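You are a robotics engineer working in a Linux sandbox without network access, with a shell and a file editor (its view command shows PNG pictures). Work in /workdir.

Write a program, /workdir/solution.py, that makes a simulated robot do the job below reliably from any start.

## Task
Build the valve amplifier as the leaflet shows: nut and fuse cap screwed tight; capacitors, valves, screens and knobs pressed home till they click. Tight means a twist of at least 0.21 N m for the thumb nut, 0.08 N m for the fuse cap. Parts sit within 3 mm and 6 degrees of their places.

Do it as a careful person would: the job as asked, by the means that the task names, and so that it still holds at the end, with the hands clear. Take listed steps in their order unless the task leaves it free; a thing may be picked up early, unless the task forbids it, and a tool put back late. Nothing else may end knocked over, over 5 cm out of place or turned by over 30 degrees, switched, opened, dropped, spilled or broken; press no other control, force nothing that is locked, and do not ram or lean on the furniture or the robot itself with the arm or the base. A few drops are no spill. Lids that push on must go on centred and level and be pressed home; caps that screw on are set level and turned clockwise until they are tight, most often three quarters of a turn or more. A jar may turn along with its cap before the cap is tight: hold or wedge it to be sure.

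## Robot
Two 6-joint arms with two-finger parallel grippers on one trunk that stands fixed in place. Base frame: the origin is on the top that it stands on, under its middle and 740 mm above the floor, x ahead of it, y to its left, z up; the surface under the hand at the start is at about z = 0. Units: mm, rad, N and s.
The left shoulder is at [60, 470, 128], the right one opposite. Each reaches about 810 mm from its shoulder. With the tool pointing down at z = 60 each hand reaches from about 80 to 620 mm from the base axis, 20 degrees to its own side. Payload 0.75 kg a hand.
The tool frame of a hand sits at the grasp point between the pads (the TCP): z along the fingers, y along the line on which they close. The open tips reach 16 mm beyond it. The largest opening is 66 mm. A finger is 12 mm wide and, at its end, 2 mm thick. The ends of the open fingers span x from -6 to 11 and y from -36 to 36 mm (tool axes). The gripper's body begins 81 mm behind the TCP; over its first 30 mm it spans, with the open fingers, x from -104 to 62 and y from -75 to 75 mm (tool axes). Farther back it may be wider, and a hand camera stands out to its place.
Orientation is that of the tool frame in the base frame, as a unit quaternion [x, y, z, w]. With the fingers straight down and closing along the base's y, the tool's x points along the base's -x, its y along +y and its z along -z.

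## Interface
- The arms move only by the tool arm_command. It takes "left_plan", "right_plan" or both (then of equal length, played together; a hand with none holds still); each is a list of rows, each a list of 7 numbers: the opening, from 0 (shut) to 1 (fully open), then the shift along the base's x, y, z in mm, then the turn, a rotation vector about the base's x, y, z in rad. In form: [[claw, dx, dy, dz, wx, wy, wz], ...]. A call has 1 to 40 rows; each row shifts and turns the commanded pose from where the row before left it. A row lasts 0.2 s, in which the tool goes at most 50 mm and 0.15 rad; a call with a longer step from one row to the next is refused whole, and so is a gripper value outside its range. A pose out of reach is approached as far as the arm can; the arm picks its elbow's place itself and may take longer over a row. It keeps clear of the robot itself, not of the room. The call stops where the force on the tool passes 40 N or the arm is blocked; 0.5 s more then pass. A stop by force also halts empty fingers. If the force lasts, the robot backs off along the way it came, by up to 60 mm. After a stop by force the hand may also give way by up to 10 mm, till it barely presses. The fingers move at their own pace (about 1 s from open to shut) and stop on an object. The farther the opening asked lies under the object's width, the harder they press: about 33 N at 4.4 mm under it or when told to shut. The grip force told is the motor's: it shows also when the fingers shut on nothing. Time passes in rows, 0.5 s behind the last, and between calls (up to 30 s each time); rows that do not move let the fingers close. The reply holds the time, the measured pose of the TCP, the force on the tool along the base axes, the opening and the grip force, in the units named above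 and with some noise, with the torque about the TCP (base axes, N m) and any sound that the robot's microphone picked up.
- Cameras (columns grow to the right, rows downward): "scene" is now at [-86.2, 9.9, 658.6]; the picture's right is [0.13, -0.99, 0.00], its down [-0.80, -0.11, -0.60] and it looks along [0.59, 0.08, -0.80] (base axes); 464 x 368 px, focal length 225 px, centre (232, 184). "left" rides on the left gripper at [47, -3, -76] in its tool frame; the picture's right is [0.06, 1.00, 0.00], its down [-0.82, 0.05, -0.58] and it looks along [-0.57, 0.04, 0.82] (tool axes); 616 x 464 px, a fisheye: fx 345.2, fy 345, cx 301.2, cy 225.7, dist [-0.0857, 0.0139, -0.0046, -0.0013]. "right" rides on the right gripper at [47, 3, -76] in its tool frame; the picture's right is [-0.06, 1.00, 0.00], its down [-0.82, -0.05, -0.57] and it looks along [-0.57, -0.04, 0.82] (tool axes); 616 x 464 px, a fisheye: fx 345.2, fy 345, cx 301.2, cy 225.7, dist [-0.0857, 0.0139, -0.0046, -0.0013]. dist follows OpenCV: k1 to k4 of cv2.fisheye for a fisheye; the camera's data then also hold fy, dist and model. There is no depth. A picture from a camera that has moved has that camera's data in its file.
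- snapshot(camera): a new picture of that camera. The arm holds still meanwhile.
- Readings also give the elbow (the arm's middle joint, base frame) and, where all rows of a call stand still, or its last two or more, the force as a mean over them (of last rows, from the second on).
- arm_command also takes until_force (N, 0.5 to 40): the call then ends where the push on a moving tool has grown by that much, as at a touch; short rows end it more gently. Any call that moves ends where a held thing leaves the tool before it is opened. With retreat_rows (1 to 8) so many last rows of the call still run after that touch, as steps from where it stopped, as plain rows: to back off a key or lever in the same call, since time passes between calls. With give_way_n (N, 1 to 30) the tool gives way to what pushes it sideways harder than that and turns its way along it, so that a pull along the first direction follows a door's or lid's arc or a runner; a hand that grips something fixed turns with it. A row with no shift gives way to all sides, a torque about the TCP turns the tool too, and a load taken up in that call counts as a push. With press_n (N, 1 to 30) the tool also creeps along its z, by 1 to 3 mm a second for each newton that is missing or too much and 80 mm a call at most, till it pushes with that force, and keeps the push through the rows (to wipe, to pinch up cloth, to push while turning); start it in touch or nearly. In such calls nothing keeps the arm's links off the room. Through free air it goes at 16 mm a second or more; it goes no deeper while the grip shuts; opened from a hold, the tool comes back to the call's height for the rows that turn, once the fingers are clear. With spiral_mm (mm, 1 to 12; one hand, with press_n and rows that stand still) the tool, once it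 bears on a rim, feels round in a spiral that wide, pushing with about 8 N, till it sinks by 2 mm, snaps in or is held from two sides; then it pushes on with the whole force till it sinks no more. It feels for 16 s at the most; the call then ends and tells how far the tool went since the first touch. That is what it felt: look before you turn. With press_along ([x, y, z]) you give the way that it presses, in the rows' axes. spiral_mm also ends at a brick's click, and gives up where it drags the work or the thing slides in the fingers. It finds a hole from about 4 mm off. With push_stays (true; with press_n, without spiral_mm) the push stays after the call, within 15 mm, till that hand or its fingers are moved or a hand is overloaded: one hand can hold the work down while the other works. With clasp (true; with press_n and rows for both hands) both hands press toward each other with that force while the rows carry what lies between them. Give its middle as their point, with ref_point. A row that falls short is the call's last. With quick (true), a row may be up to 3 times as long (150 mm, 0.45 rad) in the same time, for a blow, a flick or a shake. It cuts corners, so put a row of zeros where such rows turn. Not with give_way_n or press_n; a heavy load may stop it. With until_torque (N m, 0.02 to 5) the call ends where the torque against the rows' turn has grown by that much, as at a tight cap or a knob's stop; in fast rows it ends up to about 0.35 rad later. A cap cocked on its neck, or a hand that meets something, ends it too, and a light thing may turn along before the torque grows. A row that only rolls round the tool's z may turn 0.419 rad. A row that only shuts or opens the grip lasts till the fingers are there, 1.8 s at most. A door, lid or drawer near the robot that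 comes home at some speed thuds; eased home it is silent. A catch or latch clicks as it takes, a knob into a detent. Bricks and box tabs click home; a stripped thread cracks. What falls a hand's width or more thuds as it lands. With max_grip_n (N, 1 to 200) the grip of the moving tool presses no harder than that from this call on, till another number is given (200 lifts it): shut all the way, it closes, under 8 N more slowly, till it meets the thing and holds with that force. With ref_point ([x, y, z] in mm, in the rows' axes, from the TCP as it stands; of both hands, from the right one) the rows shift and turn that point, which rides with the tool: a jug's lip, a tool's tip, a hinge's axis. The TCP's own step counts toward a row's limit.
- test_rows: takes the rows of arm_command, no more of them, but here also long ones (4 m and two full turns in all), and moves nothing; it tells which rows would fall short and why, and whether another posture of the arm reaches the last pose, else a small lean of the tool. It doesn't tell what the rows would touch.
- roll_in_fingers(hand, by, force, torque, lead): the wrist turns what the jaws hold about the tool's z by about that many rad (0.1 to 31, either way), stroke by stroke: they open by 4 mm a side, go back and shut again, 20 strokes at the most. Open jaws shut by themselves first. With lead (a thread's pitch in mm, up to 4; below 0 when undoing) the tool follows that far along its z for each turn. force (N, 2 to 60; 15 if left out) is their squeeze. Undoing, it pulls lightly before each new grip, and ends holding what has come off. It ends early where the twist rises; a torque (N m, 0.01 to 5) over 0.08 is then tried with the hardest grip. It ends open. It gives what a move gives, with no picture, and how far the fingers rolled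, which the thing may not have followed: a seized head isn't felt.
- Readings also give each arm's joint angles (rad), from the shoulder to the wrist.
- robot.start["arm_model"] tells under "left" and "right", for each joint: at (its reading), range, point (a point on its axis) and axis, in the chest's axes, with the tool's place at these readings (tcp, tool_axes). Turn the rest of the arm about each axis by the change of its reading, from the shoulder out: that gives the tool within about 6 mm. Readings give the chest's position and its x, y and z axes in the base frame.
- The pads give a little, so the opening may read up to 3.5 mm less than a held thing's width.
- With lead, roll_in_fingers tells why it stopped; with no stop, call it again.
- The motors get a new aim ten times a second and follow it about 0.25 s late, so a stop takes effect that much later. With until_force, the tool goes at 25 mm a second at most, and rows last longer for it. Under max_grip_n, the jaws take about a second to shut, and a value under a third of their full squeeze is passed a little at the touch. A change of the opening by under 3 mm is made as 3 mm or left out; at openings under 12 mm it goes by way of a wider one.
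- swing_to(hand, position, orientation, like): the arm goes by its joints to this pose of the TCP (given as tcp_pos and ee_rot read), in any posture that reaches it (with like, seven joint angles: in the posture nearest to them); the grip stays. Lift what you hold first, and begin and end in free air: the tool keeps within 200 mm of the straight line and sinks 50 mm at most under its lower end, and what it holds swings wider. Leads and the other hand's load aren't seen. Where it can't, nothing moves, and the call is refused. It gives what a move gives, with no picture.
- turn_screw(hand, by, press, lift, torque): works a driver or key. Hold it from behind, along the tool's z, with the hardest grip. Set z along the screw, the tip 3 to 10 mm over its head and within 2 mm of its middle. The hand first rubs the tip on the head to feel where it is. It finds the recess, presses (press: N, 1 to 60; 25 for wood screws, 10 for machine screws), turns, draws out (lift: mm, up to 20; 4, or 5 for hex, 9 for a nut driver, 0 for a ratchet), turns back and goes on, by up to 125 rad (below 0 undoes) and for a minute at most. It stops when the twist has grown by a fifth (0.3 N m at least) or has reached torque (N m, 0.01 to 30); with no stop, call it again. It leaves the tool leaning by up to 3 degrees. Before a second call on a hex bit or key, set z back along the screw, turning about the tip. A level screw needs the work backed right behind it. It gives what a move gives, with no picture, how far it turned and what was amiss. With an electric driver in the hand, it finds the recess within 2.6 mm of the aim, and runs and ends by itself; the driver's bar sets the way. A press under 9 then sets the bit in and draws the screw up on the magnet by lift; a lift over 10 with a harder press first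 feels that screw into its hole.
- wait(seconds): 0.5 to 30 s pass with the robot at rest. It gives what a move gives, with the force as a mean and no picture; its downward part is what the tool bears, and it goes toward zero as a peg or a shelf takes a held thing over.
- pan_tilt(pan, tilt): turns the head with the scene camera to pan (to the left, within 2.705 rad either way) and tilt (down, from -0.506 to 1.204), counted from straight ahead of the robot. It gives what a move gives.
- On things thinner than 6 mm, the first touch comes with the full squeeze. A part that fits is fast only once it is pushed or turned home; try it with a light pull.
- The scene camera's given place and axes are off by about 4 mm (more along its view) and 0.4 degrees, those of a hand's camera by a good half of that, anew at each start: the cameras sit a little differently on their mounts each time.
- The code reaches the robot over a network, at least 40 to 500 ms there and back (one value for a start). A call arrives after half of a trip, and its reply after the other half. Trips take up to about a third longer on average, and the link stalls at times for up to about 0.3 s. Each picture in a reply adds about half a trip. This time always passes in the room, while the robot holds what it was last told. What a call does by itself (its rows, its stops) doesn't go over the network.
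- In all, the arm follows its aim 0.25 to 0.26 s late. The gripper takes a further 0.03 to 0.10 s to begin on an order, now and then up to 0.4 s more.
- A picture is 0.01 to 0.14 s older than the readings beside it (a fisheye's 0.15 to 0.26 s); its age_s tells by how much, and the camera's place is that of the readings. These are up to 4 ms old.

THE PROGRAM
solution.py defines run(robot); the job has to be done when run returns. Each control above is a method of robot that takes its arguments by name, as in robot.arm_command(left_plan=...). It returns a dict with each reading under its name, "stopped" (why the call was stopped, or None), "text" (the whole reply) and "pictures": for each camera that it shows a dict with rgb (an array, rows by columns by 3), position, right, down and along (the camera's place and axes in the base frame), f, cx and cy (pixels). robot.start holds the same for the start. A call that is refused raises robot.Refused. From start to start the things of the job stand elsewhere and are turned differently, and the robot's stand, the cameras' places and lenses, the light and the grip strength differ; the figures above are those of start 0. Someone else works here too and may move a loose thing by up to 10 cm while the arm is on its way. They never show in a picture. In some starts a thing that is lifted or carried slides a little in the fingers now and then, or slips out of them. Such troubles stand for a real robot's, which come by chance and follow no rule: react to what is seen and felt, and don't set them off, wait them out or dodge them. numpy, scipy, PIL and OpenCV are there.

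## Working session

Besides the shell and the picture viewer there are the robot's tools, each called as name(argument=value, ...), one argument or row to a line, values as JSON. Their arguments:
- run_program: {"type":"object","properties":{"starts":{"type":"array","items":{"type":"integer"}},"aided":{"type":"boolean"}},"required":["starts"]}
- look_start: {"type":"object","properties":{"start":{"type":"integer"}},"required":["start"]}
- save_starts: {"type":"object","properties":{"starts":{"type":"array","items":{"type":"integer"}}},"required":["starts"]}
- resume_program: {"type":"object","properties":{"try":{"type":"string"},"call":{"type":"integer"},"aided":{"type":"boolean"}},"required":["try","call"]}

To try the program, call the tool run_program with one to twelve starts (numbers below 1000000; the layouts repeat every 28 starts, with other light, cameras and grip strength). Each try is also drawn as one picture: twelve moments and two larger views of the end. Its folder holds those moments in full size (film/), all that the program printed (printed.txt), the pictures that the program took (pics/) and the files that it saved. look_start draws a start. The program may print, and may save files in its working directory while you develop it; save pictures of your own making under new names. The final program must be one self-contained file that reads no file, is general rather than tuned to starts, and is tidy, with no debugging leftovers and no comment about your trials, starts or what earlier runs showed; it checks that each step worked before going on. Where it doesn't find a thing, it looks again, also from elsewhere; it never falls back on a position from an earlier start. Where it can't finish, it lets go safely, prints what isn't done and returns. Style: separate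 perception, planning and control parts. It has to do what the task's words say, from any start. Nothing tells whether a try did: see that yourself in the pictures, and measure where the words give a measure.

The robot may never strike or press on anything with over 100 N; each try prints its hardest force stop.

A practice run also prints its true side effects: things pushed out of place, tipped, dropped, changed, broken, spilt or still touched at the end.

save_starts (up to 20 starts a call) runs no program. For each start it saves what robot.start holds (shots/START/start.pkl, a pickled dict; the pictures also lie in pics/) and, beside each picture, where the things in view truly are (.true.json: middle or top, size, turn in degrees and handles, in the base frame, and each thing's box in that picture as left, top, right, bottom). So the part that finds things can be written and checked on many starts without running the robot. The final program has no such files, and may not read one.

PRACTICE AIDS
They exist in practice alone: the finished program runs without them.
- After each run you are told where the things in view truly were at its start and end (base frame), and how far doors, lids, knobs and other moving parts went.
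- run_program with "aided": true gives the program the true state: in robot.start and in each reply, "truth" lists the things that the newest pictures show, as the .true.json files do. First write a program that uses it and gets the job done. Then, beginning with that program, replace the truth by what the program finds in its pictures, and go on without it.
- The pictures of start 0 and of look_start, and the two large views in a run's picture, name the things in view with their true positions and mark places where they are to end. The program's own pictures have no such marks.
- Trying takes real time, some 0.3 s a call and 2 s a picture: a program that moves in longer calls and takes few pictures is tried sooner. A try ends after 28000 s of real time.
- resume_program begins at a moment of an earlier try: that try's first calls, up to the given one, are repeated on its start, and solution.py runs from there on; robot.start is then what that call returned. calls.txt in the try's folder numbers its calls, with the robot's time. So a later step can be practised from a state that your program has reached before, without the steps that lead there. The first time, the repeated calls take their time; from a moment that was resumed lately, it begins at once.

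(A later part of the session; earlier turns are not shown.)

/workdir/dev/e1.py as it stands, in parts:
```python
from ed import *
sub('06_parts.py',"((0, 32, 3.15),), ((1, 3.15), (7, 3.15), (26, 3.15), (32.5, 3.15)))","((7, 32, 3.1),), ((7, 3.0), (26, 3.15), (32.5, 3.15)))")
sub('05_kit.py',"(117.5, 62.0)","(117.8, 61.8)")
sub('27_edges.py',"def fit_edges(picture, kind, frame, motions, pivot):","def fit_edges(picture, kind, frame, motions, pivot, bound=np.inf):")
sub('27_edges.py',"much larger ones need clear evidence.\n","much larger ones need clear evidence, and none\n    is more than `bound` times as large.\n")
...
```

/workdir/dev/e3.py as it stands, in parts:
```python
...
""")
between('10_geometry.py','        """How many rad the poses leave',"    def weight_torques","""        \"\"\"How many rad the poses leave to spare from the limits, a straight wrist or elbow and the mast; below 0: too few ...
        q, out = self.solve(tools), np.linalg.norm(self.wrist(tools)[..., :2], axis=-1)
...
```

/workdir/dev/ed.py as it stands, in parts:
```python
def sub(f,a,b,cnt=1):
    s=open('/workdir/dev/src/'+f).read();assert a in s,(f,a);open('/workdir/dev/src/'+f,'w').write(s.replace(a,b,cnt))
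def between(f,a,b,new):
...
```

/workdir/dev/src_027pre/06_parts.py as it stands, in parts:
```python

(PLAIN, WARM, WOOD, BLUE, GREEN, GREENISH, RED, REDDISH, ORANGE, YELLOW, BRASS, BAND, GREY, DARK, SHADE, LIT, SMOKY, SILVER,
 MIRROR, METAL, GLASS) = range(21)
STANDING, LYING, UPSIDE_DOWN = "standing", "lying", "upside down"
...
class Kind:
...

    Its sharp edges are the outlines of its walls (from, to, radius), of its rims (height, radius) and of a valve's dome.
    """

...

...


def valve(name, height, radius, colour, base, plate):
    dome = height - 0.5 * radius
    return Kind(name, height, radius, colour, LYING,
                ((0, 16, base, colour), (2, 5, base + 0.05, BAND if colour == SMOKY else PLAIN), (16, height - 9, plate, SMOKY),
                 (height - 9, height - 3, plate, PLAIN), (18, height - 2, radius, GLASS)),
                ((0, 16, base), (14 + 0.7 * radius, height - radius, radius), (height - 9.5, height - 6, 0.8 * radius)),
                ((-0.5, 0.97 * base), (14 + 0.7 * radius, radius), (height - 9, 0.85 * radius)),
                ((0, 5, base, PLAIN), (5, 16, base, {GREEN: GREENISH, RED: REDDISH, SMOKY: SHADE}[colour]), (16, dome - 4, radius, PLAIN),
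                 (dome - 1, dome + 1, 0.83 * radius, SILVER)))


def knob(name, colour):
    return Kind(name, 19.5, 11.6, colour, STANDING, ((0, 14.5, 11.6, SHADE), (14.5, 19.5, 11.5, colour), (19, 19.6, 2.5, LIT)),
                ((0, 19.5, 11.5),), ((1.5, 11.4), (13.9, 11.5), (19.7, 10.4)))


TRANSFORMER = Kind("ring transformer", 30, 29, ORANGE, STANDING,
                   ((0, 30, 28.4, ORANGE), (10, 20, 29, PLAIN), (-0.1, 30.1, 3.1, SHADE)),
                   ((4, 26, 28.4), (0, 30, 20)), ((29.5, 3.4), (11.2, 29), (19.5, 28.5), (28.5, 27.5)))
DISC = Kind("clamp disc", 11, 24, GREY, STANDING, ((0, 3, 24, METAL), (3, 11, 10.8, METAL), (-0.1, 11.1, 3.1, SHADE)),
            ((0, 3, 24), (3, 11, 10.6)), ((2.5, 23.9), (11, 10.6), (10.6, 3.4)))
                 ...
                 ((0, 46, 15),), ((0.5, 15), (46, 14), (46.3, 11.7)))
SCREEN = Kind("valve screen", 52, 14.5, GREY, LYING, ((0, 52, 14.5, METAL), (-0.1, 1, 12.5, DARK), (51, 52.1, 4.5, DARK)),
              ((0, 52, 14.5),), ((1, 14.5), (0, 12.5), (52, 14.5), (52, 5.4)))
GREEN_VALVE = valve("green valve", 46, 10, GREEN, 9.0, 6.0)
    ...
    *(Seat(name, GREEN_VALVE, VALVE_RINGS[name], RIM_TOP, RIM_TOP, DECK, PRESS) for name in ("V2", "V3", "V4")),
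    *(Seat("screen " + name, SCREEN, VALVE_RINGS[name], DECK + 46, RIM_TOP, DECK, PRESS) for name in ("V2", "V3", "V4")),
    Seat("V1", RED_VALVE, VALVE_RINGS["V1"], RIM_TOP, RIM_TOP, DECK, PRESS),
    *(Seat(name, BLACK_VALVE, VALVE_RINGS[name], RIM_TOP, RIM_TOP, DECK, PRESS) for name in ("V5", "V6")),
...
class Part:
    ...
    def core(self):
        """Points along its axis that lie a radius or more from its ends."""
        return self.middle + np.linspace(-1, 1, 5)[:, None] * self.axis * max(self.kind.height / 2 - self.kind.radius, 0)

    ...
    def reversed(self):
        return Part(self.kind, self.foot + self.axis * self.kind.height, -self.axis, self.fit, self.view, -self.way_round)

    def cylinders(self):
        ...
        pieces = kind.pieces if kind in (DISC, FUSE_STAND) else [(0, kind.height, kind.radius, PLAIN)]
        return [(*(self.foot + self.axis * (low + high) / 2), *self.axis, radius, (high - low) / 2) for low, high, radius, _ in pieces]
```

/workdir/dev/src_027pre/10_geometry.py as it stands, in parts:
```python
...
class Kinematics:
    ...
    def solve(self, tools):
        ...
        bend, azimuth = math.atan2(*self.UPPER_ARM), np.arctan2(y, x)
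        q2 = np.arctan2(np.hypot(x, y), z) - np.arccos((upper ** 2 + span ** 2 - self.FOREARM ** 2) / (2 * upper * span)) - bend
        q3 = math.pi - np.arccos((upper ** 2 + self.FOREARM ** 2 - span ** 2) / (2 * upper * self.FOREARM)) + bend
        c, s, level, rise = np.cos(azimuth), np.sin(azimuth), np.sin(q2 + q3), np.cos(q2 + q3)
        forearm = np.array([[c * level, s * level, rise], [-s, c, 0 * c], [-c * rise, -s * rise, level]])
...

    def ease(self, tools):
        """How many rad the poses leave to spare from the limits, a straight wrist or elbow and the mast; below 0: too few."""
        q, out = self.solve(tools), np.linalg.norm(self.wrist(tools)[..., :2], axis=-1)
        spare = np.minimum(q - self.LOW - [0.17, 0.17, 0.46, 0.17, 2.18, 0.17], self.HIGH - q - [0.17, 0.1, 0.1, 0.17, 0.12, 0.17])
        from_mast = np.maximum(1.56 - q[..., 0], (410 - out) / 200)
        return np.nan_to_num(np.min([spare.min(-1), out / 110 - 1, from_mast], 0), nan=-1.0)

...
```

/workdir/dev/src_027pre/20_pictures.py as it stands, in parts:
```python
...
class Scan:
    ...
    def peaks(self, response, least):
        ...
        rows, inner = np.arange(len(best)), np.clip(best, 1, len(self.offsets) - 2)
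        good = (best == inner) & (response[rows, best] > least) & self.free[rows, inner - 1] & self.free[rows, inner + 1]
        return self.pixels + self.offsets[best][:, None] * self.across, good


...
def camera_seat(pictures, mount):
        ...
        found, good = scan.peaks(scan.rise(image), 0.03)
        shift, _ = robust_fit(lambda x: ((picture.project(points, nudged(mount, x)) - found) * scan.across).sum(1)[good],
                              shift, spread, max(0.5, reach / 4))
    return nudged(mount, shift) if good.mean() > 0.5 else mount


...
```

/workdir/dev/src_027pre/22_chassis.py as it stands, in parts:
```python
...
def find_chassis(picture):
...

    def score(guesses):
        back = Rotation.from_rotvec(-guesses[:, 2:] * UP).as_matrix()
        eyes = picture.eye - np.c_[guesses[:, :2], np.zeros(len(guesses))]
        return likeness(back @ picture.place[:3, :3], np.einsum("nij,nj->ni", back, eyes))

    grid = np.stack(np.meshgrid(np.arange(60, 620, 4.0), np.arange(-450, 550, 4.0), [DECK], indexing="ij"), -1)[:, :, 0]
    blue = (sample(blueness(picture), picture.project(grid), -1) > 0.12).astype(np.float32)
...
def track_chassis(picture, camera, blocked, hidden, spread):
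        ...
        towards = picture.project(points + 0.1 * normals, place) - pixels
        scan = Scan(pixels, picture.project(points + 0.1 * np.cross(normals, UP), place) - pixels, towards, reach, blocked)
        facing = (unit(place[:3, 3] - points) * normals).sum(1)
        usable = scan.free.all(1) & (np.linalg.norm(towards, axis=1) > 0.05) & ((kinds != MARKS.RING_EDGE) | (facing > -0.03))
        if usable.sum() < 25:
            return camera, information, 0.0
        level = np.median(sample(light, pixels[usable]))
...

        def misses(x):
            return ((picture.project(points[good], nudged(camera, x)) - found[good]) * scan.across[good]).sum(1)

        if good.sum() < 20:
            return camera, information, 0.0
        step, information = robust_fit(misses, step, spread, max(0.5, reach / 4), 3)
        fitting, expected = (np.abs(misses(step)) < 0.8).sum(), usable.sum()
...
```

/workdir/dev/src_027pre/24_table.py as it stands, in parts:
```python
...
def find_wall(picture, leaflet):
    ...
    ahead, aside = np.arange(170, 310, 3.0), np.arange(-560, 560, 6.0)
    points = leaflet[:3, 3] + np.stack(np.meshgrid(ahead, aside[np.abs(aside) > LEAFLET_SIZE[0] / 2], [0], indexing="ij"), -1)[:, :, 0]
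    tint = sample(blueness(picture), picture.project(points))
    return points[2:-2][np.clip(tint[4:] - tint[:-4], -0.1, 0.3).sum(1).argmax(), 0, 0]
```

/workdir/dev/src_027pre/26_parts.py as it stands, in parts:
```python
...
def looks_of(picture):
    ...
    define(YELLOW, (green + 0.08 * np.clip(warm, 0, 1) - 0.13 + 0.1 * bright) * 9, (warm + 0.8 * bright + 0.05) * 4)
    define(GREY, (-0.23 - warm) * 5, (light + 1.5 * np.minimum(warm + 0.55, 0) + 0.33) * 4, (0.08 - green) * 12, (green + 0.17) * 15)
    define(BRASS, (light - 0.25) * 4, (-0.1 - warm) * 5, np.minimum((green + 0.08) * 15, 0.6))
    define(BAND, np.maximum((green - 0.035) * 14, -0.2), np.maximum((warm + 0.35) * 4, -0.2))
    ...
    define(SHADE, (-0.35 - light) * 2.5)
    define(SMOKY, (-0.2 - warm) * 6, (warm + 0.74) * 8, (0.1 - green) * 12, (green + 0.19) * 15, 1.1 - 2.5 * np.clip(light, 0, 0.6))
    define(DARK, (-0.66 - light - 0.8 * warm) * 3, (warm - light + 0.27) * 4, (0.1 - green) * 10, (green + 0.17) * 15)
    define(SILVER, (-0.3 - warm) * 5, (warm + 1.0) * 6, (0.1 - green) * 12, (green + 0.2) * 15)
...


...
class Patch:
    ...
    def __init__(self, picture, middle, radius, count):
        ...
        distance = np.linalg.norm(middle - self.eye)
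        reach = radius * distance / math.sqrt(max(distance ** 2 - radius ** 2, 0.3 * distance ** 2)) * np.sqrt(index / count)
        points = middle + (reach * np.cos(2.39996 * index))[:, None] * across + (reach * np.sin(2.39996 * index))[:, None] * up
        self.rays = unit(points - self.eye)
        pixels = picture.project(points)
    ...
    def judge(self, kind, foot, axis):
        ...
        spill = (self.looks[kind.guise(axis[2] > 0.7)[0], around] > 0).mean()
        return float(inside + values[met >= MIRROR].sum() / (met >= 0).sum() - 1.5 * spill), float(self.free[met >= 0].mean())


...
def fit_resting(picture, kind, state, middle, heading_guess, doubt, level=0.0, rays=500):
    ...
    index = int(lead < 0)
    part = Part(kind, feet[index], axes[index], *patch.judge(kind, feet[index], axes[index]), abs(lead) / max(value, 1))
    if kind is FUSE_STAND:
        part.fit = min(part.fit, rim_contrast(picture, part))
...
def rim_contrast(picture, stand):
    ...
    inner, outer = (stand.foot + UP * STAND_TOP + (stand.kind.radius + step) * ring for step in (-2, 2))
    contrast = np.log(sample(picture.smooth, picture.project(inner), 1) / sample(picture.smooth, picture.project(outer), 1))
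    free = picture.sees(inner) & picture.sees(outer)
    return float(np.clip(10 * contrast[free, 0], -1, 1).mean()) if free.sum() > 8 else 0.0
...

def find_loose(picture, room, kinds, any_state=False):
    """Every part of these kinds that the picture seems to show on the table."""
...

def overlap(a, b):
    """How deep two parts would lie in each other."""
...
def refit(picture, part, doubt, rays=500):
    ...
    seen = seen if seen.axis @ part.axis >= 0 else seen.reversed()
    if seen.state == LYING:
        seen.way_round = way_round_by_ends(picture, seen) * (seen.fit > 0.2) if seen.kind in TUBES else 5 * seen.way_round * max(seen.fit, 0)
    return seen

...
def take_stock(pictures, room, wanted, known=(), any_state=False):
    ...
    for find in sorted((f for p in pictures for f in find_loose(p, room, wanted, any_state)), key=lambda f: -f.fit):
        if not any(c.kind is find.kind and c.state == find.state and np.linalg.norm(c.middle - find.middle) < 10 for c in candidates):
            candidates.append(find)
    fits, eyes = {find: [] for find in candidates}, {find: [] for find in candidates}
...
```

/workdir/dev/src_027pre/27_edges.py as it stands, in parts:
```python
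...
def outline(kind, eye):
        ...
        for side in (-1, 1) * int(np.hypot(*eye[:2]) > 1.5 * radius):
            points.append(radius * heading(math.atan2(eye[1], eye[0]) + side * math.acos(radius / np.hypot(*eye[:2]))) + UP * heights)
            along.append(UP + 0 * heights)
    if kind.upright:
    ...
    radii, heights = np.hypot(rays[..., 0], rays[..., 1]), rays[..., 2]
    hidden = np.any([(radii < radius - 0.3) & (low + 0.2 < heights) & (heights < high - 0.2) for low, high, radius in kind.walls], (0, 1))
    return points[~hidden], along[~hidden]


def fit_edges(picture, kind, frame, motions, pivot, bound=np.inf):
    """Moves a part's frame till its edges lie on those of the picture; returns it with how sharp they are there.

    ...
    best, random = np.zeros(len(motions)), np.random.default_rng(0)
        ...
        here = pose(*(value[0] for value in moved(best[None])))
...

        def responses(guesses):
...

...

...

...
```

```bash
cd /workdir/dev; cat > /tmp/tidy1.py <<'EOF'
import sys; sys.path.insert(0,'/workdir/dev')
from ed import *
f='05_kit.py'
sub(f,'''(PLAIN, WARM, WOOD, BLUE, GREEN, GREENISH, RED, REDDISH, ORANGE, YELLOW, BRASS, BAND, GREY, DARK, SHADE, LIT, SMOKY, SILVER,
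 MIRROR, METAL, GLASS)''','''(PLAIN, WARM, WOOD, BLUE, GREEN, GREENISH, RED, REDDISH, ORANGE, YELLOW, BRASS, BAND, GREY, DARK, SHADE, LIT, SMOKY,
 SILVER, MIRROR, METAL, GLASS)''') if 'PLAIN, WARM' in open('src/'+f).read() else sub('06_parts.py','''(PLAIN, WARM, WOOD, BLUE, GREEN, GREENISH, RED, REDDISH, ORANGE, YELLOW, BRASS, BAND, GREY, DARK, SHADE, LIT, SMOKY, SILVER,
 MIRROR, METAL, GLASS)''','''(PLAIN, WARM, WOOD, BLUE, GREEN, GREENISH, RED, REDDISH, ORANGE, YELLOW, BRASS, BAND, GREY, DARK, SHADE, LIT, SMOKY,
 SILVER, MIRROR, METAL, GLASS)''')
f='06_parts.py'
sub(f,"    Its sharp edges are the outlines of its walls (from, to, radius), of its rims (height, radius) and of a valve's dome.",
      "    Its sharp edges are the outlines of its walls (from, to, radius), its rims (height, radius) and a valve's dome.")
between(f,'def valve(name','TRANSFORMER = Kind','''def valve(name, height, radius, colour, base, plate):
    dome, shoulder = height - 0.5 * radius, 14 + 0.7 * radius
    tint = {GREEN: GREENISH, RED: REDDISH, SMOKY: SHADE}[colour]
    return Kind(name, height, radius, colour, LYING,
                ((0, 16, base, colour), (2, 5, base + 0.05, BAND if colour == SMOKY else PLAIN),
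                 (16, height - 9, plate, SMOKY), (height - 9, height - 3, plate, PLAIN),
                 (18, height - 2, radius, GLASS)),
                ((0, 16, base), (shoulder, height - radius, radius), (height - 9.5, height - 6, 0.8 * radius)),
                ((-0.5, 0.97 * base), (shoulder, radius), (height - 9, 0.85 * radius)),
                ((0, 5, base, PLAIN), (5, 16, base, tint), (16, dome - 4, radius, PLAIN),
                 (dome - 1, dome + 1, 0.83 * radius, SILVER)))


def knob(name, colour):
    return Kind(name, 19.5, 11.6, colour, STANDING,
                ((0, 14.5, 11.6, SHADE), (14.5, 19.5, 11.5, colour), (19, 19.6, 2.5, LIT)),
                ((0, 19.5, 11.5),), ((1.5, 11.4), (13.9, 11.5), (19.7, 10.4)))


''')
sub(f,'''SCREEN = Kind("valve screen", 52, 14.5, GREY, LYING, ((0, 52''','''SCREEN = Kind("valve screen", 52, 14.5, GREY, LYING,
              ((0, 52''')
sub(f,'''    *(Seat("screen " + name, SCREEN, VALVE_RINGS[name], DECK + 46, RIM_TOP, DECK, PRESS) for name in ("V2", "V3", "V4")),''',
'''    *(Seat("screen " + name, SCREEN, VALVE_RINGS[name], DECK + 46, RIM_TOP, DECK, PRESS)
      for name in ("V2", "V3", "V4")),''')
sub(f,'''        return self.middle + np.linspace(-1, 1, 5)[:, None] * self.axis * max(self.kind.height / 2 - self.kind.radius, 0)''',
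'''        reach = max(self.kind.height / 2 - self.kind.radius, 0)
        return self.middle + np.linspace(-1, 1, 5)[:, None] * self.axis * reach''')
sub(f,'''        return Part(self.kind, self.foot + self.axis * self.kind.height, -self.axis, self.fit, self.view, -self.way_round)''',
'''        head = self.foot + self.axis * self.kind.height
        return Part(self.kind, head, -self.axis, self.fit, self.view, -self.way_round)''')
sub(f,'''        return [(*(self.foot + self.axis * (low + high) / 2), *self.axis, radius, (high - low) / 2) for low, high, radius, _ in pieces]''',
'''        return [(*(self.foot + self.axis * (low + high) / 2), *self.axis, radius, (high - low) / 2)
                for low, high, radius, _ in pieces]''')
f='10_geometry.py'
sub(f,'''        q2 = np.arctan2(np.hypot(x, y), z) - np.arccos((upper ** 2 + span ** 2 - self.FOREARM ** 2) / (2 * upper * span)) - bend
''','''        at_shoulder = np.arccos((upper ** 2 + span ** 2 - self.FOREARM ** 2) / (2 * upper * span))
        at_elbow = np.arccos((upper ** 2 + self.FOREARM ** 2 - span ** 2) / (2 * upper * self.FOREARM))
''')
sub(f,'''        q3 = math.pi - np.arccos((upper ** 2 + self.FOREARM ** 2 - span ** 2) / (2 * upper * self.FOREARM)) + bend
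''','''        q2, q3 = np.arctan2(np.hypot(x, y), z) - at_shoulder - bend, math.pi - at_elbow + bend
''')
sub(f,'''"""How many rad the poses leave to spare from the limits, a straight wrist or elbow and the mast; below 0: too few."""''',
 '''"""The rad that poses keep from the limits, a straight wrist or elbow and the mast; below 0: too few."""''')
sub(f,'''        spare = np.minimum(q - self.LOW - [0.17, 0.17, 0.46, 0.17, 2.18, 0.17], self.HIGH - q - [0.17, 0.1, 0.1, 0.17, 0.12, 0.17])''',
'''        spare = np.minimum(q - self.LOW - [0.17, 0.17, 0.46, 0.17, 2.18, 0.17],
                           self.HIGH - q - [0.17, 0.1, 0.1, 0.17, 0.12, 0.17])''')
f='20_pictures.py'
sub(f,'''        good = (best == inner) & (response[rows, best] > least) & self.free[rows, inner - 1] & self.free[rows, inner + 1]
''','''        good = (best == inner) & (response[rows, best] > least)
        good &= self.free[rows, inner - 1] & self.free[rows, inner + 1]
''')
sub(f,'''        shift, _ = robust_fit(lambda x: ((picture.project(points, nudged(mount, x)) - found) * scan.across).sum(1)[good],
                              shift, spread, max(0.5, reach / 4))
''','''
        def misses(x):
            return ((picture.project(points, nudged(mount, x)) - found) * scan.across).sum(1)[good]

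        shift, _ = robust_fit(misses, shift, spread, max(0.5, reach / 4))
''')
f='22_chassis.py'
sub(f,'''        scan = Scan(pixels, picture.project(points + 0.1 * np.cross(normals, UP), place) - pixels, towards, reach, blocked)
''','''        along = picture.project(points + 0.1 * np.cross(normals, UP), place) - pixels
        scan = Scan(pixels, along, towards, reach, blocked)
''')
sub(f,'''        usable = scan.free.all(1) & (np.linalg.norm(towards, axis=1) > 0.05) & ((kinds != MARKS.RING_EDGE) | (facing > -0.03))
''','''        usable = scan.free.all(1) & (np.linalg.norm(towards, axis=1) > 0.05)
        usable &= (kinds != MARKS.RING_EDGE) | (facing > -0.03)
''')
f='24_table.py'
sub(f,'''    points = leaflet[:3, 3] + np.stack(np.meshgrid(ahead, aside[np.abs(aside) > LEAFLET_SIZE[0] / 2], [0], indexing="ij"), -1)[:, :, 0]
''','''    beside = aside[np.abs(aside) > LEAFLET_SIZE[0] / 2]
    points = leaflet[:3, 3] + np.stack(np.meshgrid(ahead, beside, [0], indexing="ij"), -1)[:, :, 0]
''')
f='26_parts.py'
sub(f,'''+ 0.33) * 4, (0.08 - green) * 12, (green + 0.17) * 15)''','''+ 0.33) * 4, (0.08 - green) * 12,
           (green + 0.17) * 15)''')
sub(f,'''(green + 0.19) * 15, 1.1 - 2.5''','''(green + 0.19) * 15,
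           1.1 - 2.5''')
sub(f,'''        reach = radius * distance / math.sqrt(max(distance ** 2 - radius ** 2, 0.3 * distance ** 2)) * np.sqrt(index / count)
        points = middle + (reach * np.cos(2.39996 * index))[:, None] * across + (reach * np.sin(2.39996 * index))[:, None] * up
''','''        widest = radius * distance / math.sqrt(max(distance ** 2 - radius ** 2, 0.3 * distance ** 2))
        reach, angles = widest * np.sqrt(index / count), 2.39996 * index
        points = middle + (reach * np.cos(angles))[:, None] * across + (reach * np.sin(angles))[:, None] * up
''')
sub(f,'''        return float(inside + values[met >= MIRROR].sum() / (met >= 0).sum() - 1.5 * spill), float(self.free[met >= 0].mean())
''','''        fit = inside + values[met >= MIRROR].sum() / (met >= 0).sum() - 1.5 * spill
        return float(fit), float(self.free[met >= 0].mean())
''')
sub(f,'''    part = Part(kind, feet[index], axes[index], *patch.judge(kind, feet[index], axes[index]), abs(lead) / max(value, 1))
''','''    part = Part(kind, feet[index], axes[index], *patch.judge(kind, feet[index], axes[index]), abs(lead) / max(value, 1))
''')
sub(f,'''    contrast = np.log(sample(picture.smooth, picture.project(inner), 1) / sample(picture.smooth, picture.project(outer), 1))
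''','''    top, around = (sample(picture.smooth, picture.project(points), 1) for points in (inner, outer))
    contrast = np.log(top / around)
''')
between(f,'def find_loose(','def overlap(','''def ways_to_rest(kind):
    return (STANDING, LYING) if kind in EITHER_WAY_UP else (STANDING, LYING, UPSIDE_DOWN)


def find_loose(picture, room, kinds, any_state=False):
    """Every part of these kinds that the picture seems to show on the table."""
    finds = []
    guises = [(kind, state, *kind.guise(state == STANDING)) for kind in kinds
              for state in (ways_to_rest(kind) if any_state else (kind.usually,))]
    for look in sorted({key for _, _, key, _ in guises}, key=lambda look: (look == GREY, look)):
        for pixel, half_width in seeds(picture, look, room):
            ray = picture.rays(pixel)[None]
            if any(f.fit > 0.4 and cast(f.kind, f.foot[None], f.axis[None], picture.eye, ray, 2)[0, 0] >= 0
                   for f in finds):
                continue
            for kind, state, _, pieces in (guise for guise in guises if guise[2] == look):
                size = max(radius for *_, radius, shown in pieces if shown in (look, METAL, DARK, BRASS))
                if not 0.3 * size < half_width < 1.35 * size + 2 + (state != LYING) * size * kind.height / 150:
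                    continue
                start = picture.on_level(pixel, kind.radius if state == LYING else 0.85 * kind.height)
                find = fit_resting(picture, kind, state, start, None if state == LYING else 0.0,
                                   8 + kind.height / 3 if state == LYING else 4 + size / 2)
                clear = room.from_furniture(find.core * [1, 1, 0] + UP * 15).min() > kind.radius - 3
                if find.fit > 0.15 and find.view > 0.6 and clear:
                    finds.append(find)
    return finds


''')
sub(f,'''    if seen.state == LYING:
        seen.way_round = way_round_by_ends(picture, seen) * (seen.fit > 0.2) if seen.kind in TUBES else 5 * seen.way_round * max(seen.fit, 0)
''','''    if seen.state == LYING and seen.kind in TUBES:
        seen.way_round = way_round_by_ends(picture, seen) * (seen.fit > 0.2)
    elif seen.state == LYING:
        seen.way_round = 5 * seen.way_round * max(seen.fit, 0)
''')
sub(f,'''        if not any(c.kind is find.kind and c.state == find.state and np.linalg.norm(c.middle - find.middle) < 10 for c in candidates):
''','''        alike = [c for c in candidates if c.kind is find.kind and c.state == find.state]
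        if not any(np.linalg.norm(c.middle - find.middle) < 10 for c in alike):
''')
f='27_edges.py'
sub(f,'''            points.append(radius * heading(math.atan2(eye[1], eye[0]) + side * math.acos(radius / np.hypot(*eye[:2]))) + UP * heights)
''','''            angle = math.atan2(eye[1], eye[0]) + side * math.acos(radius / np.hypot(*eye[:2]))
            points.append(radius * heading(angle) + UP * heights)
''')
sub(f,'''    hidden = np.any([(radii < radius - 0.3) & (low + 0.2 < heights) & (heights < high - 0.2) for low, high, radius in kind.walls], (0, 1))
''','''    hidden = np.any([(radii < radius - 0.3) & (low + 0.2 < heights) & (heights < high - 0.2)
                     for low, high, radius in kind.walls], (0, 1))
''')
sub(f,'''"""Moves a part's frame till its edges lie on those of the picture; returns it with how sharp they are there.''','''"""A part's frame, moved till its edges lie on those of the picture.''')
sub(f,'''    for blur, spread in ((2.0, np.linspace(0, 5, 2000)[:, None]), (1.0, np.ones((200, 1)) * np.minimum(2 * pixel / reach, 1))):
''','''    wide, narrow = np.linspace(0, 5, 2000)[:, None], np.ones((200, 1)) * np.minimum(2 * pixel / reach, 1)
    for blur, spread in ((2.0, wide), (1.0, narrow)):
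''')
sub(f,'''        def responses(guesses):
            rots, feet = moved(guesses)
            return (sample(edges, picture.project(points @ np.swapaxes(rots, 1, 2) + feet[:, None])) * doubled).sum(-1)

        def score(guesses):
            prior = 0.035 * np.log1p((guesses ** 2).sum(1) / 3) + np.maximum(np.abs(guesses).max(1) - bound, 0)
            return responses(guesses).mean(1) - prior
''','''        def score(guesses):
            rots, feet = moved(guesses)
            seen = sample(edges, picture.project(points @ np.swapaxes(rots, 1, 2) + feet[:, None]))
            prior = 0.035 * np.log1p((guesses ** 2).sum(1) / 3) + np.maximum(np.abs(guesses).max(1) - bound, 0)
            return (seen * doubled).sum(-1).mean(1) - prior
''')
sub(f,''', float(np.clip(responses(best[None]) / 0.25, -1, 1).mean())''','')
sub(f,'''    frame, sharpness = fit_edges(''','''    frame = fit_edges(''')
sub(f,"""note('in hand', sharpness, ""","""note('in hand', """)
EOF
python3 /tmp/tidy1.py; grep -n "fit_edges\|sharpness" src/*; cat src/30_room.py src/32_moves.py
```

```text
src/27_edges.py:45:def fit_edges(picture, kind, frame, motions, pivot, bound=np.inf):
src/27_edges.py:88:    frame = fit_edges(picture, kind, tool @ held, motions, carry(tool, PAD), bound)
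src/60_handling.py:336:        frame, sharpness = fit_edges(picture, self.kind, frame, np.diag([1.2, 1.2, 0.5, 0, 0, 0])[:3], frame[:3, 3])
src/60_handling.py:337:        note('centre', sharpness, frame[:3, 3] - guess[:3, 3], 'from hand', frame[:3, 3] - self.part.foot)


# =====================================================================================================
# Planning: clearance, paths and views
# =====================================================================================================

FINGER_BALLS = np.array([(x, y, z, r) for xs, y, z, r in (
    ((-4.5, 7.5), 1.3, 14.5, 1.5), ((-3.5, 7.5), 2.6, 8.0, 2.6), ((-3.0, 7.5), 4.3, 0.0, 4.0), ((-5.0, 8.0), 6.8, -10.0, 6.0),
    ((-7.0, 8.0), 10.5, -24.0, 8.5), ((-10.0, 9.0), 15.0, -40.0, 12.0), ((-15.0, 15.0), 18.0, -60.0, 15.0)) for x in xs])
BODY_BALLS = np.array([(x, y, -91.0, 19.0) for x in (-14, 9) for y in (-60, -30, 0, 30, 60)]
                      + [(50, 0, -83, 13), (33, 0, -86, 10), (-86, -10, -117, 26), (-86, 10, -117, 26), (-50, 0, -120, 22),
                         (-5, 0, -125, 35), (-5, 0, -170, 40), (0, 0, -205, 42)])
NO_BALLS = np.zeros((0, 4))


def hand_balls(gap, load=NO_BALLS):
    """Balls (centre, radius) in the tool frame that fill the hand and what it holds."""
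    finger = FINGER_BALLS + [0, gap / 2, 0, 0]
    return np.r_[finger, finger * [1, -1, 1, 1], BODY_BALLS, load]


def ball_centres(tools, balls):
    return balls[:, :3] @ np.swapaxes(tools[..., :3, :3], -1, -2) + tools[..., None, :3, 3]


def corner_distance(sideways, lengthways):
    """The signed distance from a prism, given those from its outline and from its ends."""
    return np.sqrt(np.maximum(sideways, 0) ** 2 + np.maximum(lengthways, 0) ** 2) + np.minimum(np.maximum(sideways, lengthways), 0)


class Room:
    """What the arms have to keep clear of."""

    CELL = 5.0
    CORNER = np.array([-100.0, -900.0])
    CLUTTER_HEIGHT = 95.0

    def __init__(self, calibration, leaflet, wall):
        self.calibration, self.leaflet, self.wall = calibration, leaflet, wall
        self.parts, self.filled = [], []
        steps = np.meshgrid(np.arange(180), np.arange(380), [0], indexing="ij")
        self.cells = np.stack(steps, -1)[:, :, 0] * self.CELL + np.r_[self.CORNER, 0]
        self.bare = np.zeros(self.cells.shape[:2], bool)
        self.to_clutter = np.full(self.bare.shape, -50.0, np.float32)

    def update_clutter(self):
        """Whatever place was neither seen bare nor is taken by a known thing may hold someone else's things."""
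        self.bare |= self.from_known(self.cells + 8 * UP, self.cylinders()) < 14
        clutter = cv2.morphologyEx(np.uint8(~self.bare), cv2.MORPH_OPEN, np.ones((3, 3)))
        outside, inside = (cv2.distanceTransform(mask, cv2.DIST_L2, 5) for mask in (1 - clutter, clutter))
        self.to_clutter = (outside - inside) * np.float32(self.CELL)

    @property
    def seated(self):
        return [Part.at(seat.kind, seat.frame(self.calibration.chassis, seat.home)) for seat in self.filled]

    def loose(self, kind):
        return [part for part in self.parts if payload(part).kind is kind]

    def cylinders(self, without=None):
        """Rows of middle, axis, radius and half height for the robot's posts, the chassis's fittings and the parts."""
        fittings = ([(*BOLT, 3, BOLT_TOP), (*FUSE_HOLDER, 7, HOLDER_TOP)] + [(*at, 3, SHAFT_TOP) for at in DIALS.values()]
                    + [(x, y, r + 1, RIM_TOP) for x, y, *_, r in (*VALVE_RINGS.values(), *CLIP_RINGS.values())])
        rows = [(x, y, top / 2, *UP, r, top / 2) for x, y, r, top in ROBOT_POSTS]
        rows += [(*carry(self.calibration.chassis, [x, y, top / 2]), *UP, r, top / 2) for x, y, r, top in fittings]
        rows += [row for part in (*self.parts, *self.seated) if part is not without for row in part.cylinders()]
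        return np.array(rows)

    def from_furniture(self, points):
        """Distances from the chassis's box, the wall and the leaflet: a leaning board on a base, propped up from behind."""
        box = np.abs(carry(inverse(self.calibration.chassis), points)) - [*DECK_HALF, DECK]
        x, y, z = np.moveaxis(carry(inverse(self.leaflet), points), -1, 0)
        before, over = z * math.sin(LEAFLET_LEAN) - x * math.cos(LEAFLET_LEAN), z - LEAFLET_SIZE[1] * math.cos(LEAFLET_LEAN)
        beside, wedge = np.abs(y) - LEAFLET_SIZE[0] / 2, np.maximum(before, over)
        return np.min([corner_distance(corner_distance(box[..., 0], box[..., 1]), box[..., 2]),
                       corner_distance(beside, np.maximum(wedge, np.minimum(-before - 12, z - 8))),
                       corner_distance(beside + 35, wedge), self.wall - points[..., 0]], 0)

    def from_clutter(self, points):
        sideways = sample(self.to_clutter, ((points[..., :2] - self.CORNER) / self.CELL)[..., ::-1], -50)
        return corner_distance(sideways, points[..., 2] - self.CLUTTER_HEIGHT)

    def from_known(self, points, cylinders):
        if points.size > 30000:
            return np.concatenate([self.from_known(half, cylinders) for half in np.array_split(points.reshape(-1, 3), 2)]).reshape(points.shape[:-1])
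        flat, cylinders = points.reshape(-1, 3).astype(np.float32), cylinders.astype(np.float32)
        middles, axes = cylinders[:, :3], cylinders[:, 3:6]
        along = flat @ axes.T - (middles * axes).sum(1)
        squared = (flat ** 2).sum(1)[:, None] - 2 * flat @ middles.T + (middles ** 2).sum(1) - along ** 2
        near = corner_distance(np.sqrt(np.maximum(squared, 0)) - cylinders[:, 6], np.abs(along) - cylinders[:, 7]).min(1)
        return np.minimum(near, self.from_furniture(flat)).reshape(points.shape[:-1])

    def distances(self, points, cylinders):
        """How far points lie from the nearest thing that stands on the table."""
        return np.minimum(self.from_known(points, cylinders), self.from_clutter(points))

    def clearances(self, tools, balls, cylinders):
        """For each tool pose and each ball, its clearance from things and its height over the table."""
        centres = ball_centres(tools, balls)
        return self.distances(centres, cylinders) - balls[:, 3], centres[..., 2] - balls[:, 3]

    def least_clearance(self, tools, balls, cylinders):
        return np.minimum(*self.clearances(tools, balls, cylinders)).min(-1)

    def in_work_area(self, points):
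        """Which points lie over the part of the table where this job's things can be."""
        return (off_robot(points) & (np.abs(points[..., 0] - 360) < 360) & (self.from_furniture(points) > 0)
                & (np.abs(carry(inverse(self.leaflet), points)[..., 1]) < 570))

    def hidden(self, eye, points):
        """Which points the chassis or the leaflet hide from an eye."""
        steps = (eye - points)[..., None, :] * np.array([0.03, 0.07, 0.12, 0.2, 0.3, 0.45, 0.6, 0.8])[:, None]
        return (self.from_furniture(points[..., None, :] + steps) < 0).any(-1)


def travel_time(start, end):
    """Roughly how many seconds a move between two postures takes."""
    change = np.abs(end - start)
    return np.maximum(2.0 * change[..., :3].max(-1), 1.4 * change[..., 3:].max(-1))


def transit(room, arm, start, end, balls, margin):
    """Postures that lead from one to another, with the arm raised no more than needed to keep clear on the way."""
    share = np.linspace(0, 1, 5 + int(6 * travel_time(start, end)))
    cylinders, best = room.cylinders(), None
    for lift, ramp in [(0.0, 1)] + [(lift, ramp) for lift in (0.08, 0.16, 0.25, 0.35, 0.5, 0.7) for ramp in (0.3, 0.1)]:
        hump = np.sin(np.clip(np.minimum(share, 1 - share) / ramp, 0, 1) * math.pi / 2)
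        progress = np.clip(1.2 * share - 0.1, 0, 1) if ramp == 0.1 else share
        path = start + progress[:, None] * (end - start) + hump[:, None] * lift * np.array([0, -1, 0.3, 0, 0.4, 0])
        path = np.clip(path, np.minimum(arm.LOW + 0.1, np.minimum(start, end)), np.maximum(arm.HIGH - 0.1, np.maximum(start, end)))
        tools = np.array([arm.forward(q) for q in path])
        clear = room.least_clearance(tools, balls, cylinders)
        from_ends = [np.linalg.norm(tools[:, :3, 3] - tools[i, :3, 3], axis=1) for i in (0, -1)]
        wanted = np.minimum(margin, np.minimum(clear[0] + 0.2 * from_ends[0], clear[-1] + 0.2 * from_ends[1]) - 2)
        lack = (wanted - clear).max()
        if best is None or lack < best[0] - 1:
            best = lack, path
        if lack <= 0:
            break
    return best[1][1:]


class ViewPlanner:
    """Picks the hand-camera views that tell most about the arms' errors or about the unseen table."""

    def __init__(self, room, side, template):
        self.room, self.side, self.template = room, side, template
        arm, mount = room.calibration.arms[side], room.calibration.mount(side)
        random = np.random.default_rng(0)
        tools = np.array([pose(rotation(heading(towards) * lean) @ hand_turn(out * arm.sign + math.pi + spin),
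                               arm.shoulder * [1, 1, 0] + heading(out * arm.sign) * far + UP * height)
                          for out, far, height, spin, towards, lean in random.uniform(
                              [-1.55, 170, 160, -2.2, 0, 0], [0.5, 640, 250, 2.2, 2 * math.pi, 0.85], (3500, 6))])
        x, y, z = carry(inverse(room.leaflet), tools[:, :3, 3]).T
        self.tools = tools[(arm.ease(tools) > 0) & (np.abs(y) < 560) & (x < z * math.tan(LEAFLET_LEAN) - 110)]
        self.postures, self.cameras = arm.solve(self.tools), self.tools @ mount
        self.unused = np.ones(len(self.tools), bool)
        self.refresh()

    def refresh(self, load=NO_BALLS):
        self.clear = self.room.least_clearance(self.tools, hand_balls(MAX_GAP, load), self.room.cylinders())

    def sight(self, points, farthest):
        """Which views see which points from near and steeply enough."""
        rows = []
        for cameras in np.array_split(self.cameras, 20):
            rays = points - cameras[:, None, :3, 3]
            distance = np.linalg.norm(rays, axis=-1)
            free = sample(self.template.margin, self.template.pixels(rays @ cameras[:, :3, :3]), 1) == 0
            rows.append(free & (distance < farthest) & (rays[..., 2] < -0.55 * distance))
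        return np.concatenate(rows)

    def choose(self, gains, now, least_clear):
        value = np.where(self.unused & (self.clear > least_clear), gains / (4 + travel_time(now, self.postures)), -1)
        index = value.argmax()
        self.unused[index] = False
        return index if value[index] > 0 else None

    def for_calibration(self, now):
        model = self.room.calibration
        rings = MARKS.points[MARKS.kinds != MARKS.BORDER][::12]
        share = self.sight(carry(model.chassis, np.r_[rings, MARKS.points[MARKS.owners == "edge"][::5]]), 520).mean(1)
        if sum(sighting[0] == self.side for sighting in model.sightings) < 2:
            return self.choose(share ** 4 * (share > 0.2), now, 55)
        gains = np.zeros(len(share))
        for i in np.flatnonzero(share > min(0.4, 0.6 * share.max())):
            gains[i] = model.worth(self.side, self.postures[i]) ** 2
        return self.choose(gains, now, 35)

    def for_table(self, cover, now):
        gains = cover.sum(1)
        return self.choose(gains * (gains >= 6), now, 35)

    def coverage(self, points):
        """Which views show which points of the table well."""
        sight = self.sight(points, 400)
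        views, spots = np.nonzero(sight & (self.room.from_furniture(points) < 90))
        sight[views, spots] = ~self.room.hidden(self.cameras[views, :3, 3], points[spots])
        return sight


def lookouts_around_origin():
    """Tool poses, leaning every way, whose camera has the origin in free view between or behind the open fingers."""
    leans = [np.zeros(3)] + [heading(k * math.pi / 4) * lean for lean in (0.3, 0.55) for k in range(8)]
    turns = [rotation(lean) @ hand_turn(k * math.pi / 12) for lean in leans for k in range(24)]
    return np.array([pose(turn, -turn @ spot) for turn in turns for spot in ((-15, 0, 95), (-45, 0, 90), (-75, 0, 75), (-20, 0, 140))])


LOOKOUTS = lookouts_around_origin()


def lookout(room, side, part, stance, tried):
    """A tool pose near the stance for a close look at a part, from another side than the tried eyes; None if there is none.

    A lying capacitor or screen has to show an end, which tells its way round; any other part is looked at from above.
    """
    arm, tools = room.calibration.arms[side], shifted(LOOKOUTS, part.middle)
    tools = tools[arm.ease(tools) > 0]
    if not len(tools):
        return None
    eyes = (tools @ room.calibration.mount(side))[:, :3, 3]
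    sights = unit(eyes - part.middle)
    costs = travel_time(arm.solve(stance), arm.solve(tools)) + 0.03 * np.maximum(np.linalg.norm(eyes - part.middle, axis=1) - 200, 0)
    if part.state == LYING and part.kind in TUBES:
        facing = np.abs(sights @ part.axis)
        costs += 20 * np.maximum(0.64 - facing, 0) + 10 * np.maximum(0.7 - sights[:, 2], 0)
    else:
        costs += 15 * np.maximum(0.9 - sights[:, 2], 0)
    for eye in tried:
        costs += 15 * np.maximum(0.5 - np.linalg.norm(sights - unit(eye - part.middle), axis=1), 0)
    best = np.argsort(costs)[:400]
    clear = room.least_clearance(tools[best], hand_balls(MAX_GAP), room.cylinders())
    ends = part.foot + np.array([[0], [part.kind.height]]) * part.axis
    rays = ends[:, None] + (eyes[best, None, None] - ends[:, None]) * np.linspace(0.08, 0.7, 9)[:, None]
    in_view = room.from_known(rays, room.cylinders(without=part)).min((1, 2))
    costs = np.where(clear > 12, costs[best] + 0.3 * np.maximum(28 - clear, 0) + 0.4 * np.clip(6 - in_view, 0, 12), np.inf)
    return tools[best[costs.argmin()]] if np.isfinite(costs.min()) else None


# =====================================================================================================
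# Planning: grips, and the way of a part to its seat
# =====================================================================================================

# For each kind: the width that the fingers meet, the height of their tips in a grip from above, and that of a slanted grip.
HOLDS = {TRANSFORMER: (58, 6, 15), DISC: (21.6, 4.8, 8), NUT: (28, 3.5, 7), FUSE: (6.3, 20, 25), FUSE_CAP: (22, 9, 15),
         CAPACITOR: (30, 20, 28), SCREEN: (29, 25, 31), GREEN_VALVE: (20, 19, 30), RED_VALVE: (26, 29, 38),
         BLACK_VALVE: (31, 40, 47), RED_KNOB: (23, 7, 11), BLUE_KNOB: (23, 7, 11), YELLOW_KNOB: (23, 7, 11)}
UPRIGHT_SLANTS, REACHING_SLANTS = (0, 10, -10, 20, -20, 28, -28), (35, 42)
RAISING_SLANTS = (36, 43, 50, -48, -55, -61)
RELAYING_SLANTS = (75, -75, 90, -90, 105, -105, 116, -116, 128, -128, 142, -142)
SPINS = np.array([pose(rotation(UP * angle)) for angle in np.arange(48) * math.pi / 24])


class Grip:
    """How a part sits in the fingers: they close across its axis, and slant by so many degrees from it."""

    def __init__(self, kind, slant):
        self.kind, self.slant = kind, slant
        self.width, tips, height = HOLDS[kind]
        turn = hand_turn(0, math.radians(slant))
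        place = -turn @ (PAD * [kind not in (NUT, FUSE_CAP), 1, 1])
        corners = place + TIP * turn[:, 2] + TIP_EDGES[:, None] * turn[:, 0]
        if slant in UPRIGHT_SLANTS + REACHING_SLANTS:
            place[2] += tips - corners[:, 2].min()
        else:
            beyond = max((np.sign(slant) * corners[:, 0]).max() - kind.radius + 2.5, 0)
            place += [-np.sign(slant) * beyond, 0, height]
        self.tool = pose(turn, place)

    @property
    def load(self):
        """Balls in the tool frame that fill the part."""
        kind = self.kind
        heights = np.linspace(0.3 * min(kind.radius, kind.height), kind.height - 0.3 * min(kind.radius, kind.height), 4)
        if kind.height > 1.5 * kind.radius:
            centres, radius = heights[:, None] * UP, kind.radius
        else:
            radius = kind.height / 2 + 1
            centres = (kind.radius - radius + 2) * SPINS[::6, :3, 0] + UP * kind.height / 2
        return np.c_[carry(inverse(self.tool), centres), np.full(len(centres), radius)]


def lowest_tip(tool):
    """The height of the lowest corner of the fingertips."""
    return tool[2, 3] + TIP * tool[2, 2] + (TIP_EDGES * tool[2, 0]).min()


def payload(part):
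    """What the fingers take of a find."""
    return Part(FUSE, part.foot + UP * FUSE_IN_STAND, UP) if part.kind is FUSE_STAND else part


def aligned(tool, held, foot, axis):
    """The pose near that of the tool which puts the part held in it on this foot and axis."""
    frame = tool @ held
    return nudged(frame, np.r_[foot - frame[:3, 3], turn_between(frame[:3, 2], axis)]) @ inverse(held)


def free_roll(room, arm, tool):
    """The angles of the last joint between which the hand can roll from this pose: back first, then forth."""
    angles = np.arange(-60, 61) * 0.1
    tools = tool @ np.array([pose(rotation(UP * angle)) for angle in angles])
    spin = arm.solve(tool)[5] - arm.sign * angles
    free = (room.least_clearance(tools, BODY_BALLS, room.cylinders()) > 10) & (np.abs(spin) < 2.75)
    return spin[60 - np.argmin(np.r_[free[59::-1], False])], spin[60 + np.argmin(np.r_[free[61:], False])]


@dataclass
class Stance:
    """Where a hand stands to take or leave a part, and how far it opens there."""

    tool: np.ndarray
    opening: float


@dataclass
class Move:
    """One carry of a part, to its seat or to a stop on the table."""

    side: str
    grip: Grip
    take: Stance
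    leave: Stance
    stop: Part
    cost: float


class MovePlanner:
    """Finds the safest chain of carries from where a part is to its seat, with stops on the table to change the grip or the hand."""

    HOVER, STOP_COST = 50.0, 14.0

    def __init__(self, room, part, seat, shunned, favoured=None):
        """Grips (side, slant) that have failed are shunned, and the hand that has just looked at the part is favoured."""
        self.room, self.seat, self.shunned, self.favoured = room, seat, shunned, favoured
        self.part = payload(part)
        self.fitting_slants = (0,) if seat.way == SCREW else UPRIGHT_SLANTS + REACHING_SLANTS * (seat.kind is FUSE)
        self.cylinders = room.cylinders(without=part)

    def finger_costs(self, tools, grip):
        """For each tool pose, the cost and size of the opening that best keeps the fingers off the neighbours."""
        openings, costs = np.minimum(grip.width + np.array([16, 10, 6]), MAX_GAP), []
        for opening, extra in zip(openings, (0, 1, 3)):
            things, table = self.room.clearances(tools, hand_balls(opening)[:2 * len(FINGER_BALLS)], self.cylinders)
            near, low = things.min(-1), table.min(-1)
            cost = extra + 0.5 * np.maximum(4 - near, 0) ** 2 + 6 * np.maximum(1 - low, 0)
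            costs.append(np.where((near > -3) & (low > -2.2), cost, np.inf))
        return np.min(costs, 0), openings[np.argmin(costs, 0)]

    def view_costs(self, tools):
        """Costs for the hand's camera looking out over the chassis's edge and not across its deck."""
        seen = carry(inverse(self.room.calibration.chassis), tools[:, :3, 3] - 90 * tools[:, :3, 0])
        return np.clip((np.abs(seen[:, :2]) - DECK_HALF).max(1) / 12, 0, 4)

    def rate(self, arm, grip, frames, rise, in_the_open=False, at_seat=False):
        """For each frame of the part, the cost of the best stance, its tool pose and its opening."""
        tools = frames[:, None] @ SPINS[::4 if in_the_open else 1] @ grip.tool
        roll = np.abs(tools[..., 2, 1])
        usable = (tools[..., 2, 2] < (-0.55 if grip.slant > 0 else -0.45)) & (roll < (0.01 if in_the_open else 0.51))
        ease = np.full(usable.shape, -1.0)
        ease[usable] = np.minimum(arm.ease(tools[usable]), arm.ease(shifted(tools[usable], UP * rise)) + 0.05)
        usable = ease > (0 if in_the_open else -0.1)
        costs, openings = np.full(usable.shape, np.inf), np.full(usable.shape, min(grip.width + 24, MAX_GAP), float)
        if usable.any():
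            q, chosen, ease, roll = arm.solve(tools[usable]), tools[usable], ease[usable], roll[usable]
            centres, radii = ball_centres(chosen, BODY_BALLS), BODY_BALLS[:, 3]
            raised = centres + UP * rise * np.array([0.5, 1.0])[:, None, None, None]
            body = np.minimum(self.room.least_clearance(chosen, BODY_BALLS, self.cylinders),
                              (self.room.from_furniture(raised) - radii).min((0, 2)))
            from_shoulder = (np.linalg.norm((centres - arm.shoulder)[..., :2], axis=-1) - radii).min(-1)
            costs[usable] = (np.where(body > 1, 0.04 * np.maximum(22 - body, 0) ** 2 + 12 * np.maximum(7 - body, 0), np.inf)
                             + 0.02 * np.maximum(136 - from_shoulder, 0) ** 2
                             + 25 * np.maximum(0.25 - ease, 0) + 300 * np.maximum(-ease, 0) + 40 * roll ** 2 + 5 * roll
                             + np.abs(q) @ [0, 0, 0, 0.5, 0, 0.4] + 4 * np.maximum(0.8 - q[:, 4], 0))
            if not in_the_open:
                extra, openings[usable] = self.finger_costs(chosen, grip)
                costs[usable] += extra + at_seat * self.view_costs(chosen)
        best = np.arange(len(frames)), costs.argmin(1)
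        return costs[best], tools[best], openings[best]

    def stops(self, count, lying):
        """Poses of the part at free places of the table that lie near its way."""
        spots = self.room.cells[::8, ::8].reshape(-1, 3)
        spots = spots[self.room.in_work_area(spots)]
        kind = self.part.kind
        free = self.room.distances(spots + UP * 10, self.cylinders) - (kind.height / 2 if lying else kind.radius)
        target = self.seat.frame(self.room.calibration.chassis, 0)[:3, 3]
        detour = np.linalg.norm(spots - self.part.middle, axis=1) + np.linalg.norm(spots - target, axis=1)
        order = np.argsort(detour + 6 * np.maximum(60 - free, 0))
        order = order[free[order] > 22][:count]
        extras = 0.004 * detour[order] + 0.1 * np.maximum(50 - free[order], 0)
        if not lying:
            return [Part(kind, spot, UP) for spot in spots[order]], extras
        axes = SPINS[::6, :3, 0]
        return ([Part(kind, spot + UP * kind.radius - axis * kind.height / 2, axis) for spot in spots[order] for axis in axes],
                np.repeat(extras, len(axes)))

    def search(self, slants, stops, extras):
        """The first carry of the cheapest chain over these stops, or None."""
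        start, end = self.part.frame, self.seat.frame(self.room.calibration.chassis, self.seat.home)
        between = np.array([stop.frame for stop in stops]).reshape(-1, 4, 4)
        holds, rated = [(side, Grip(self.part.kind, slant)) for side in SIDES for slant in slants], []
        for side, grip in holds:
            arm = self.room.calibration.arms[side]
            here = self.rate(arm, grip, start[None], self.HOVER + 15 * bool(self.part.seat))
            there = self.rate(arm, grip, end[None], self.seat.clear - self.seat.home + 15, at_seat=True)
            here[0][0] += 12 * self.shunned.count((side, grip.slant)) + 4 * (self.favoured not in (side, None))
            there[0][0] += 0.004 * grip.slant ** 2 + 0.25 * abs(grip.slant)
            if grip.slant not in self.fitting_slants:
                there[0][0] = np.inf
            rated.append([np.concatenate(v) for v in zip(here, there, self.rate(arm, grip, between, self.HOVER, True))])
        costs = np.array([cost for cost, _, _ in rated])
        to_go = np.r_[np.inf, 0.0, np.full(len(stops), np.inf)]
        for _ in range(3):
            onward = (costs + to_go).min(1)
            to_go[2:] = (costs[:, 2:] + onward[:, None]).min(0) + self.STOP_COST + extras
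        totals = costs[:, :1] + costs + to_go
        hold, node = np.unravel_index(totals.argmin(), totals.shape)
        if not np.isfinite(totals[hold, node]):
            return None
        take, leave = (Stance(rated[hold][1][i], rated[hold][2][i]) for i in (0, node))
        return Move(*holds[hold], take, leave, stops[node - 2] if node > 1 else None, totals[hold, node])

    def plan(self):
        """The next carry, or None if no hand gets at the part."""
        best = self.search(self.fitting_slants, [], np.zeros(0))
        if (best is None or best.cost > 1.5 * self.STOP_COST) and self.part.kind is not FUSE:
            best = self.search(UPRIGHT_SLANTS + RAISING_SLANTS, *self.stops(90, False))
        if best is None or best.cost > 3.5 * self.STOP_COST:
            (standing, a), (lying, b) = self.stops(40, False), self.stops(25, True)
            wider = self.search(UPRIGHT_SLANTS + RAISING_SLANTS + RELAYING_SLANTS, standing + lying, np.r_[a, b])
            best = min(filter(None, (best, wider)), key=lambda move: move.cost, default=None)
        return best

    def refuge(self, move):
        """A free place on the table where the part can be stood with the grip of this carry, and the stance there."""
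        stops, extras = self.stops(90, False)
        frames = np.array([stop.frame for stop in stops]).reshape(-1, 4, 4)
        costs, tools, openings = self.rate(self.room.calibration.arms[move.side], move.grip, frames, self.HOVER, True)
        if not np.isfinite(costs).any():
            return self.part, move.take
        best = (costs + extras).argmin()
        return stops[best], Stance(tools[best], openings[best])
```

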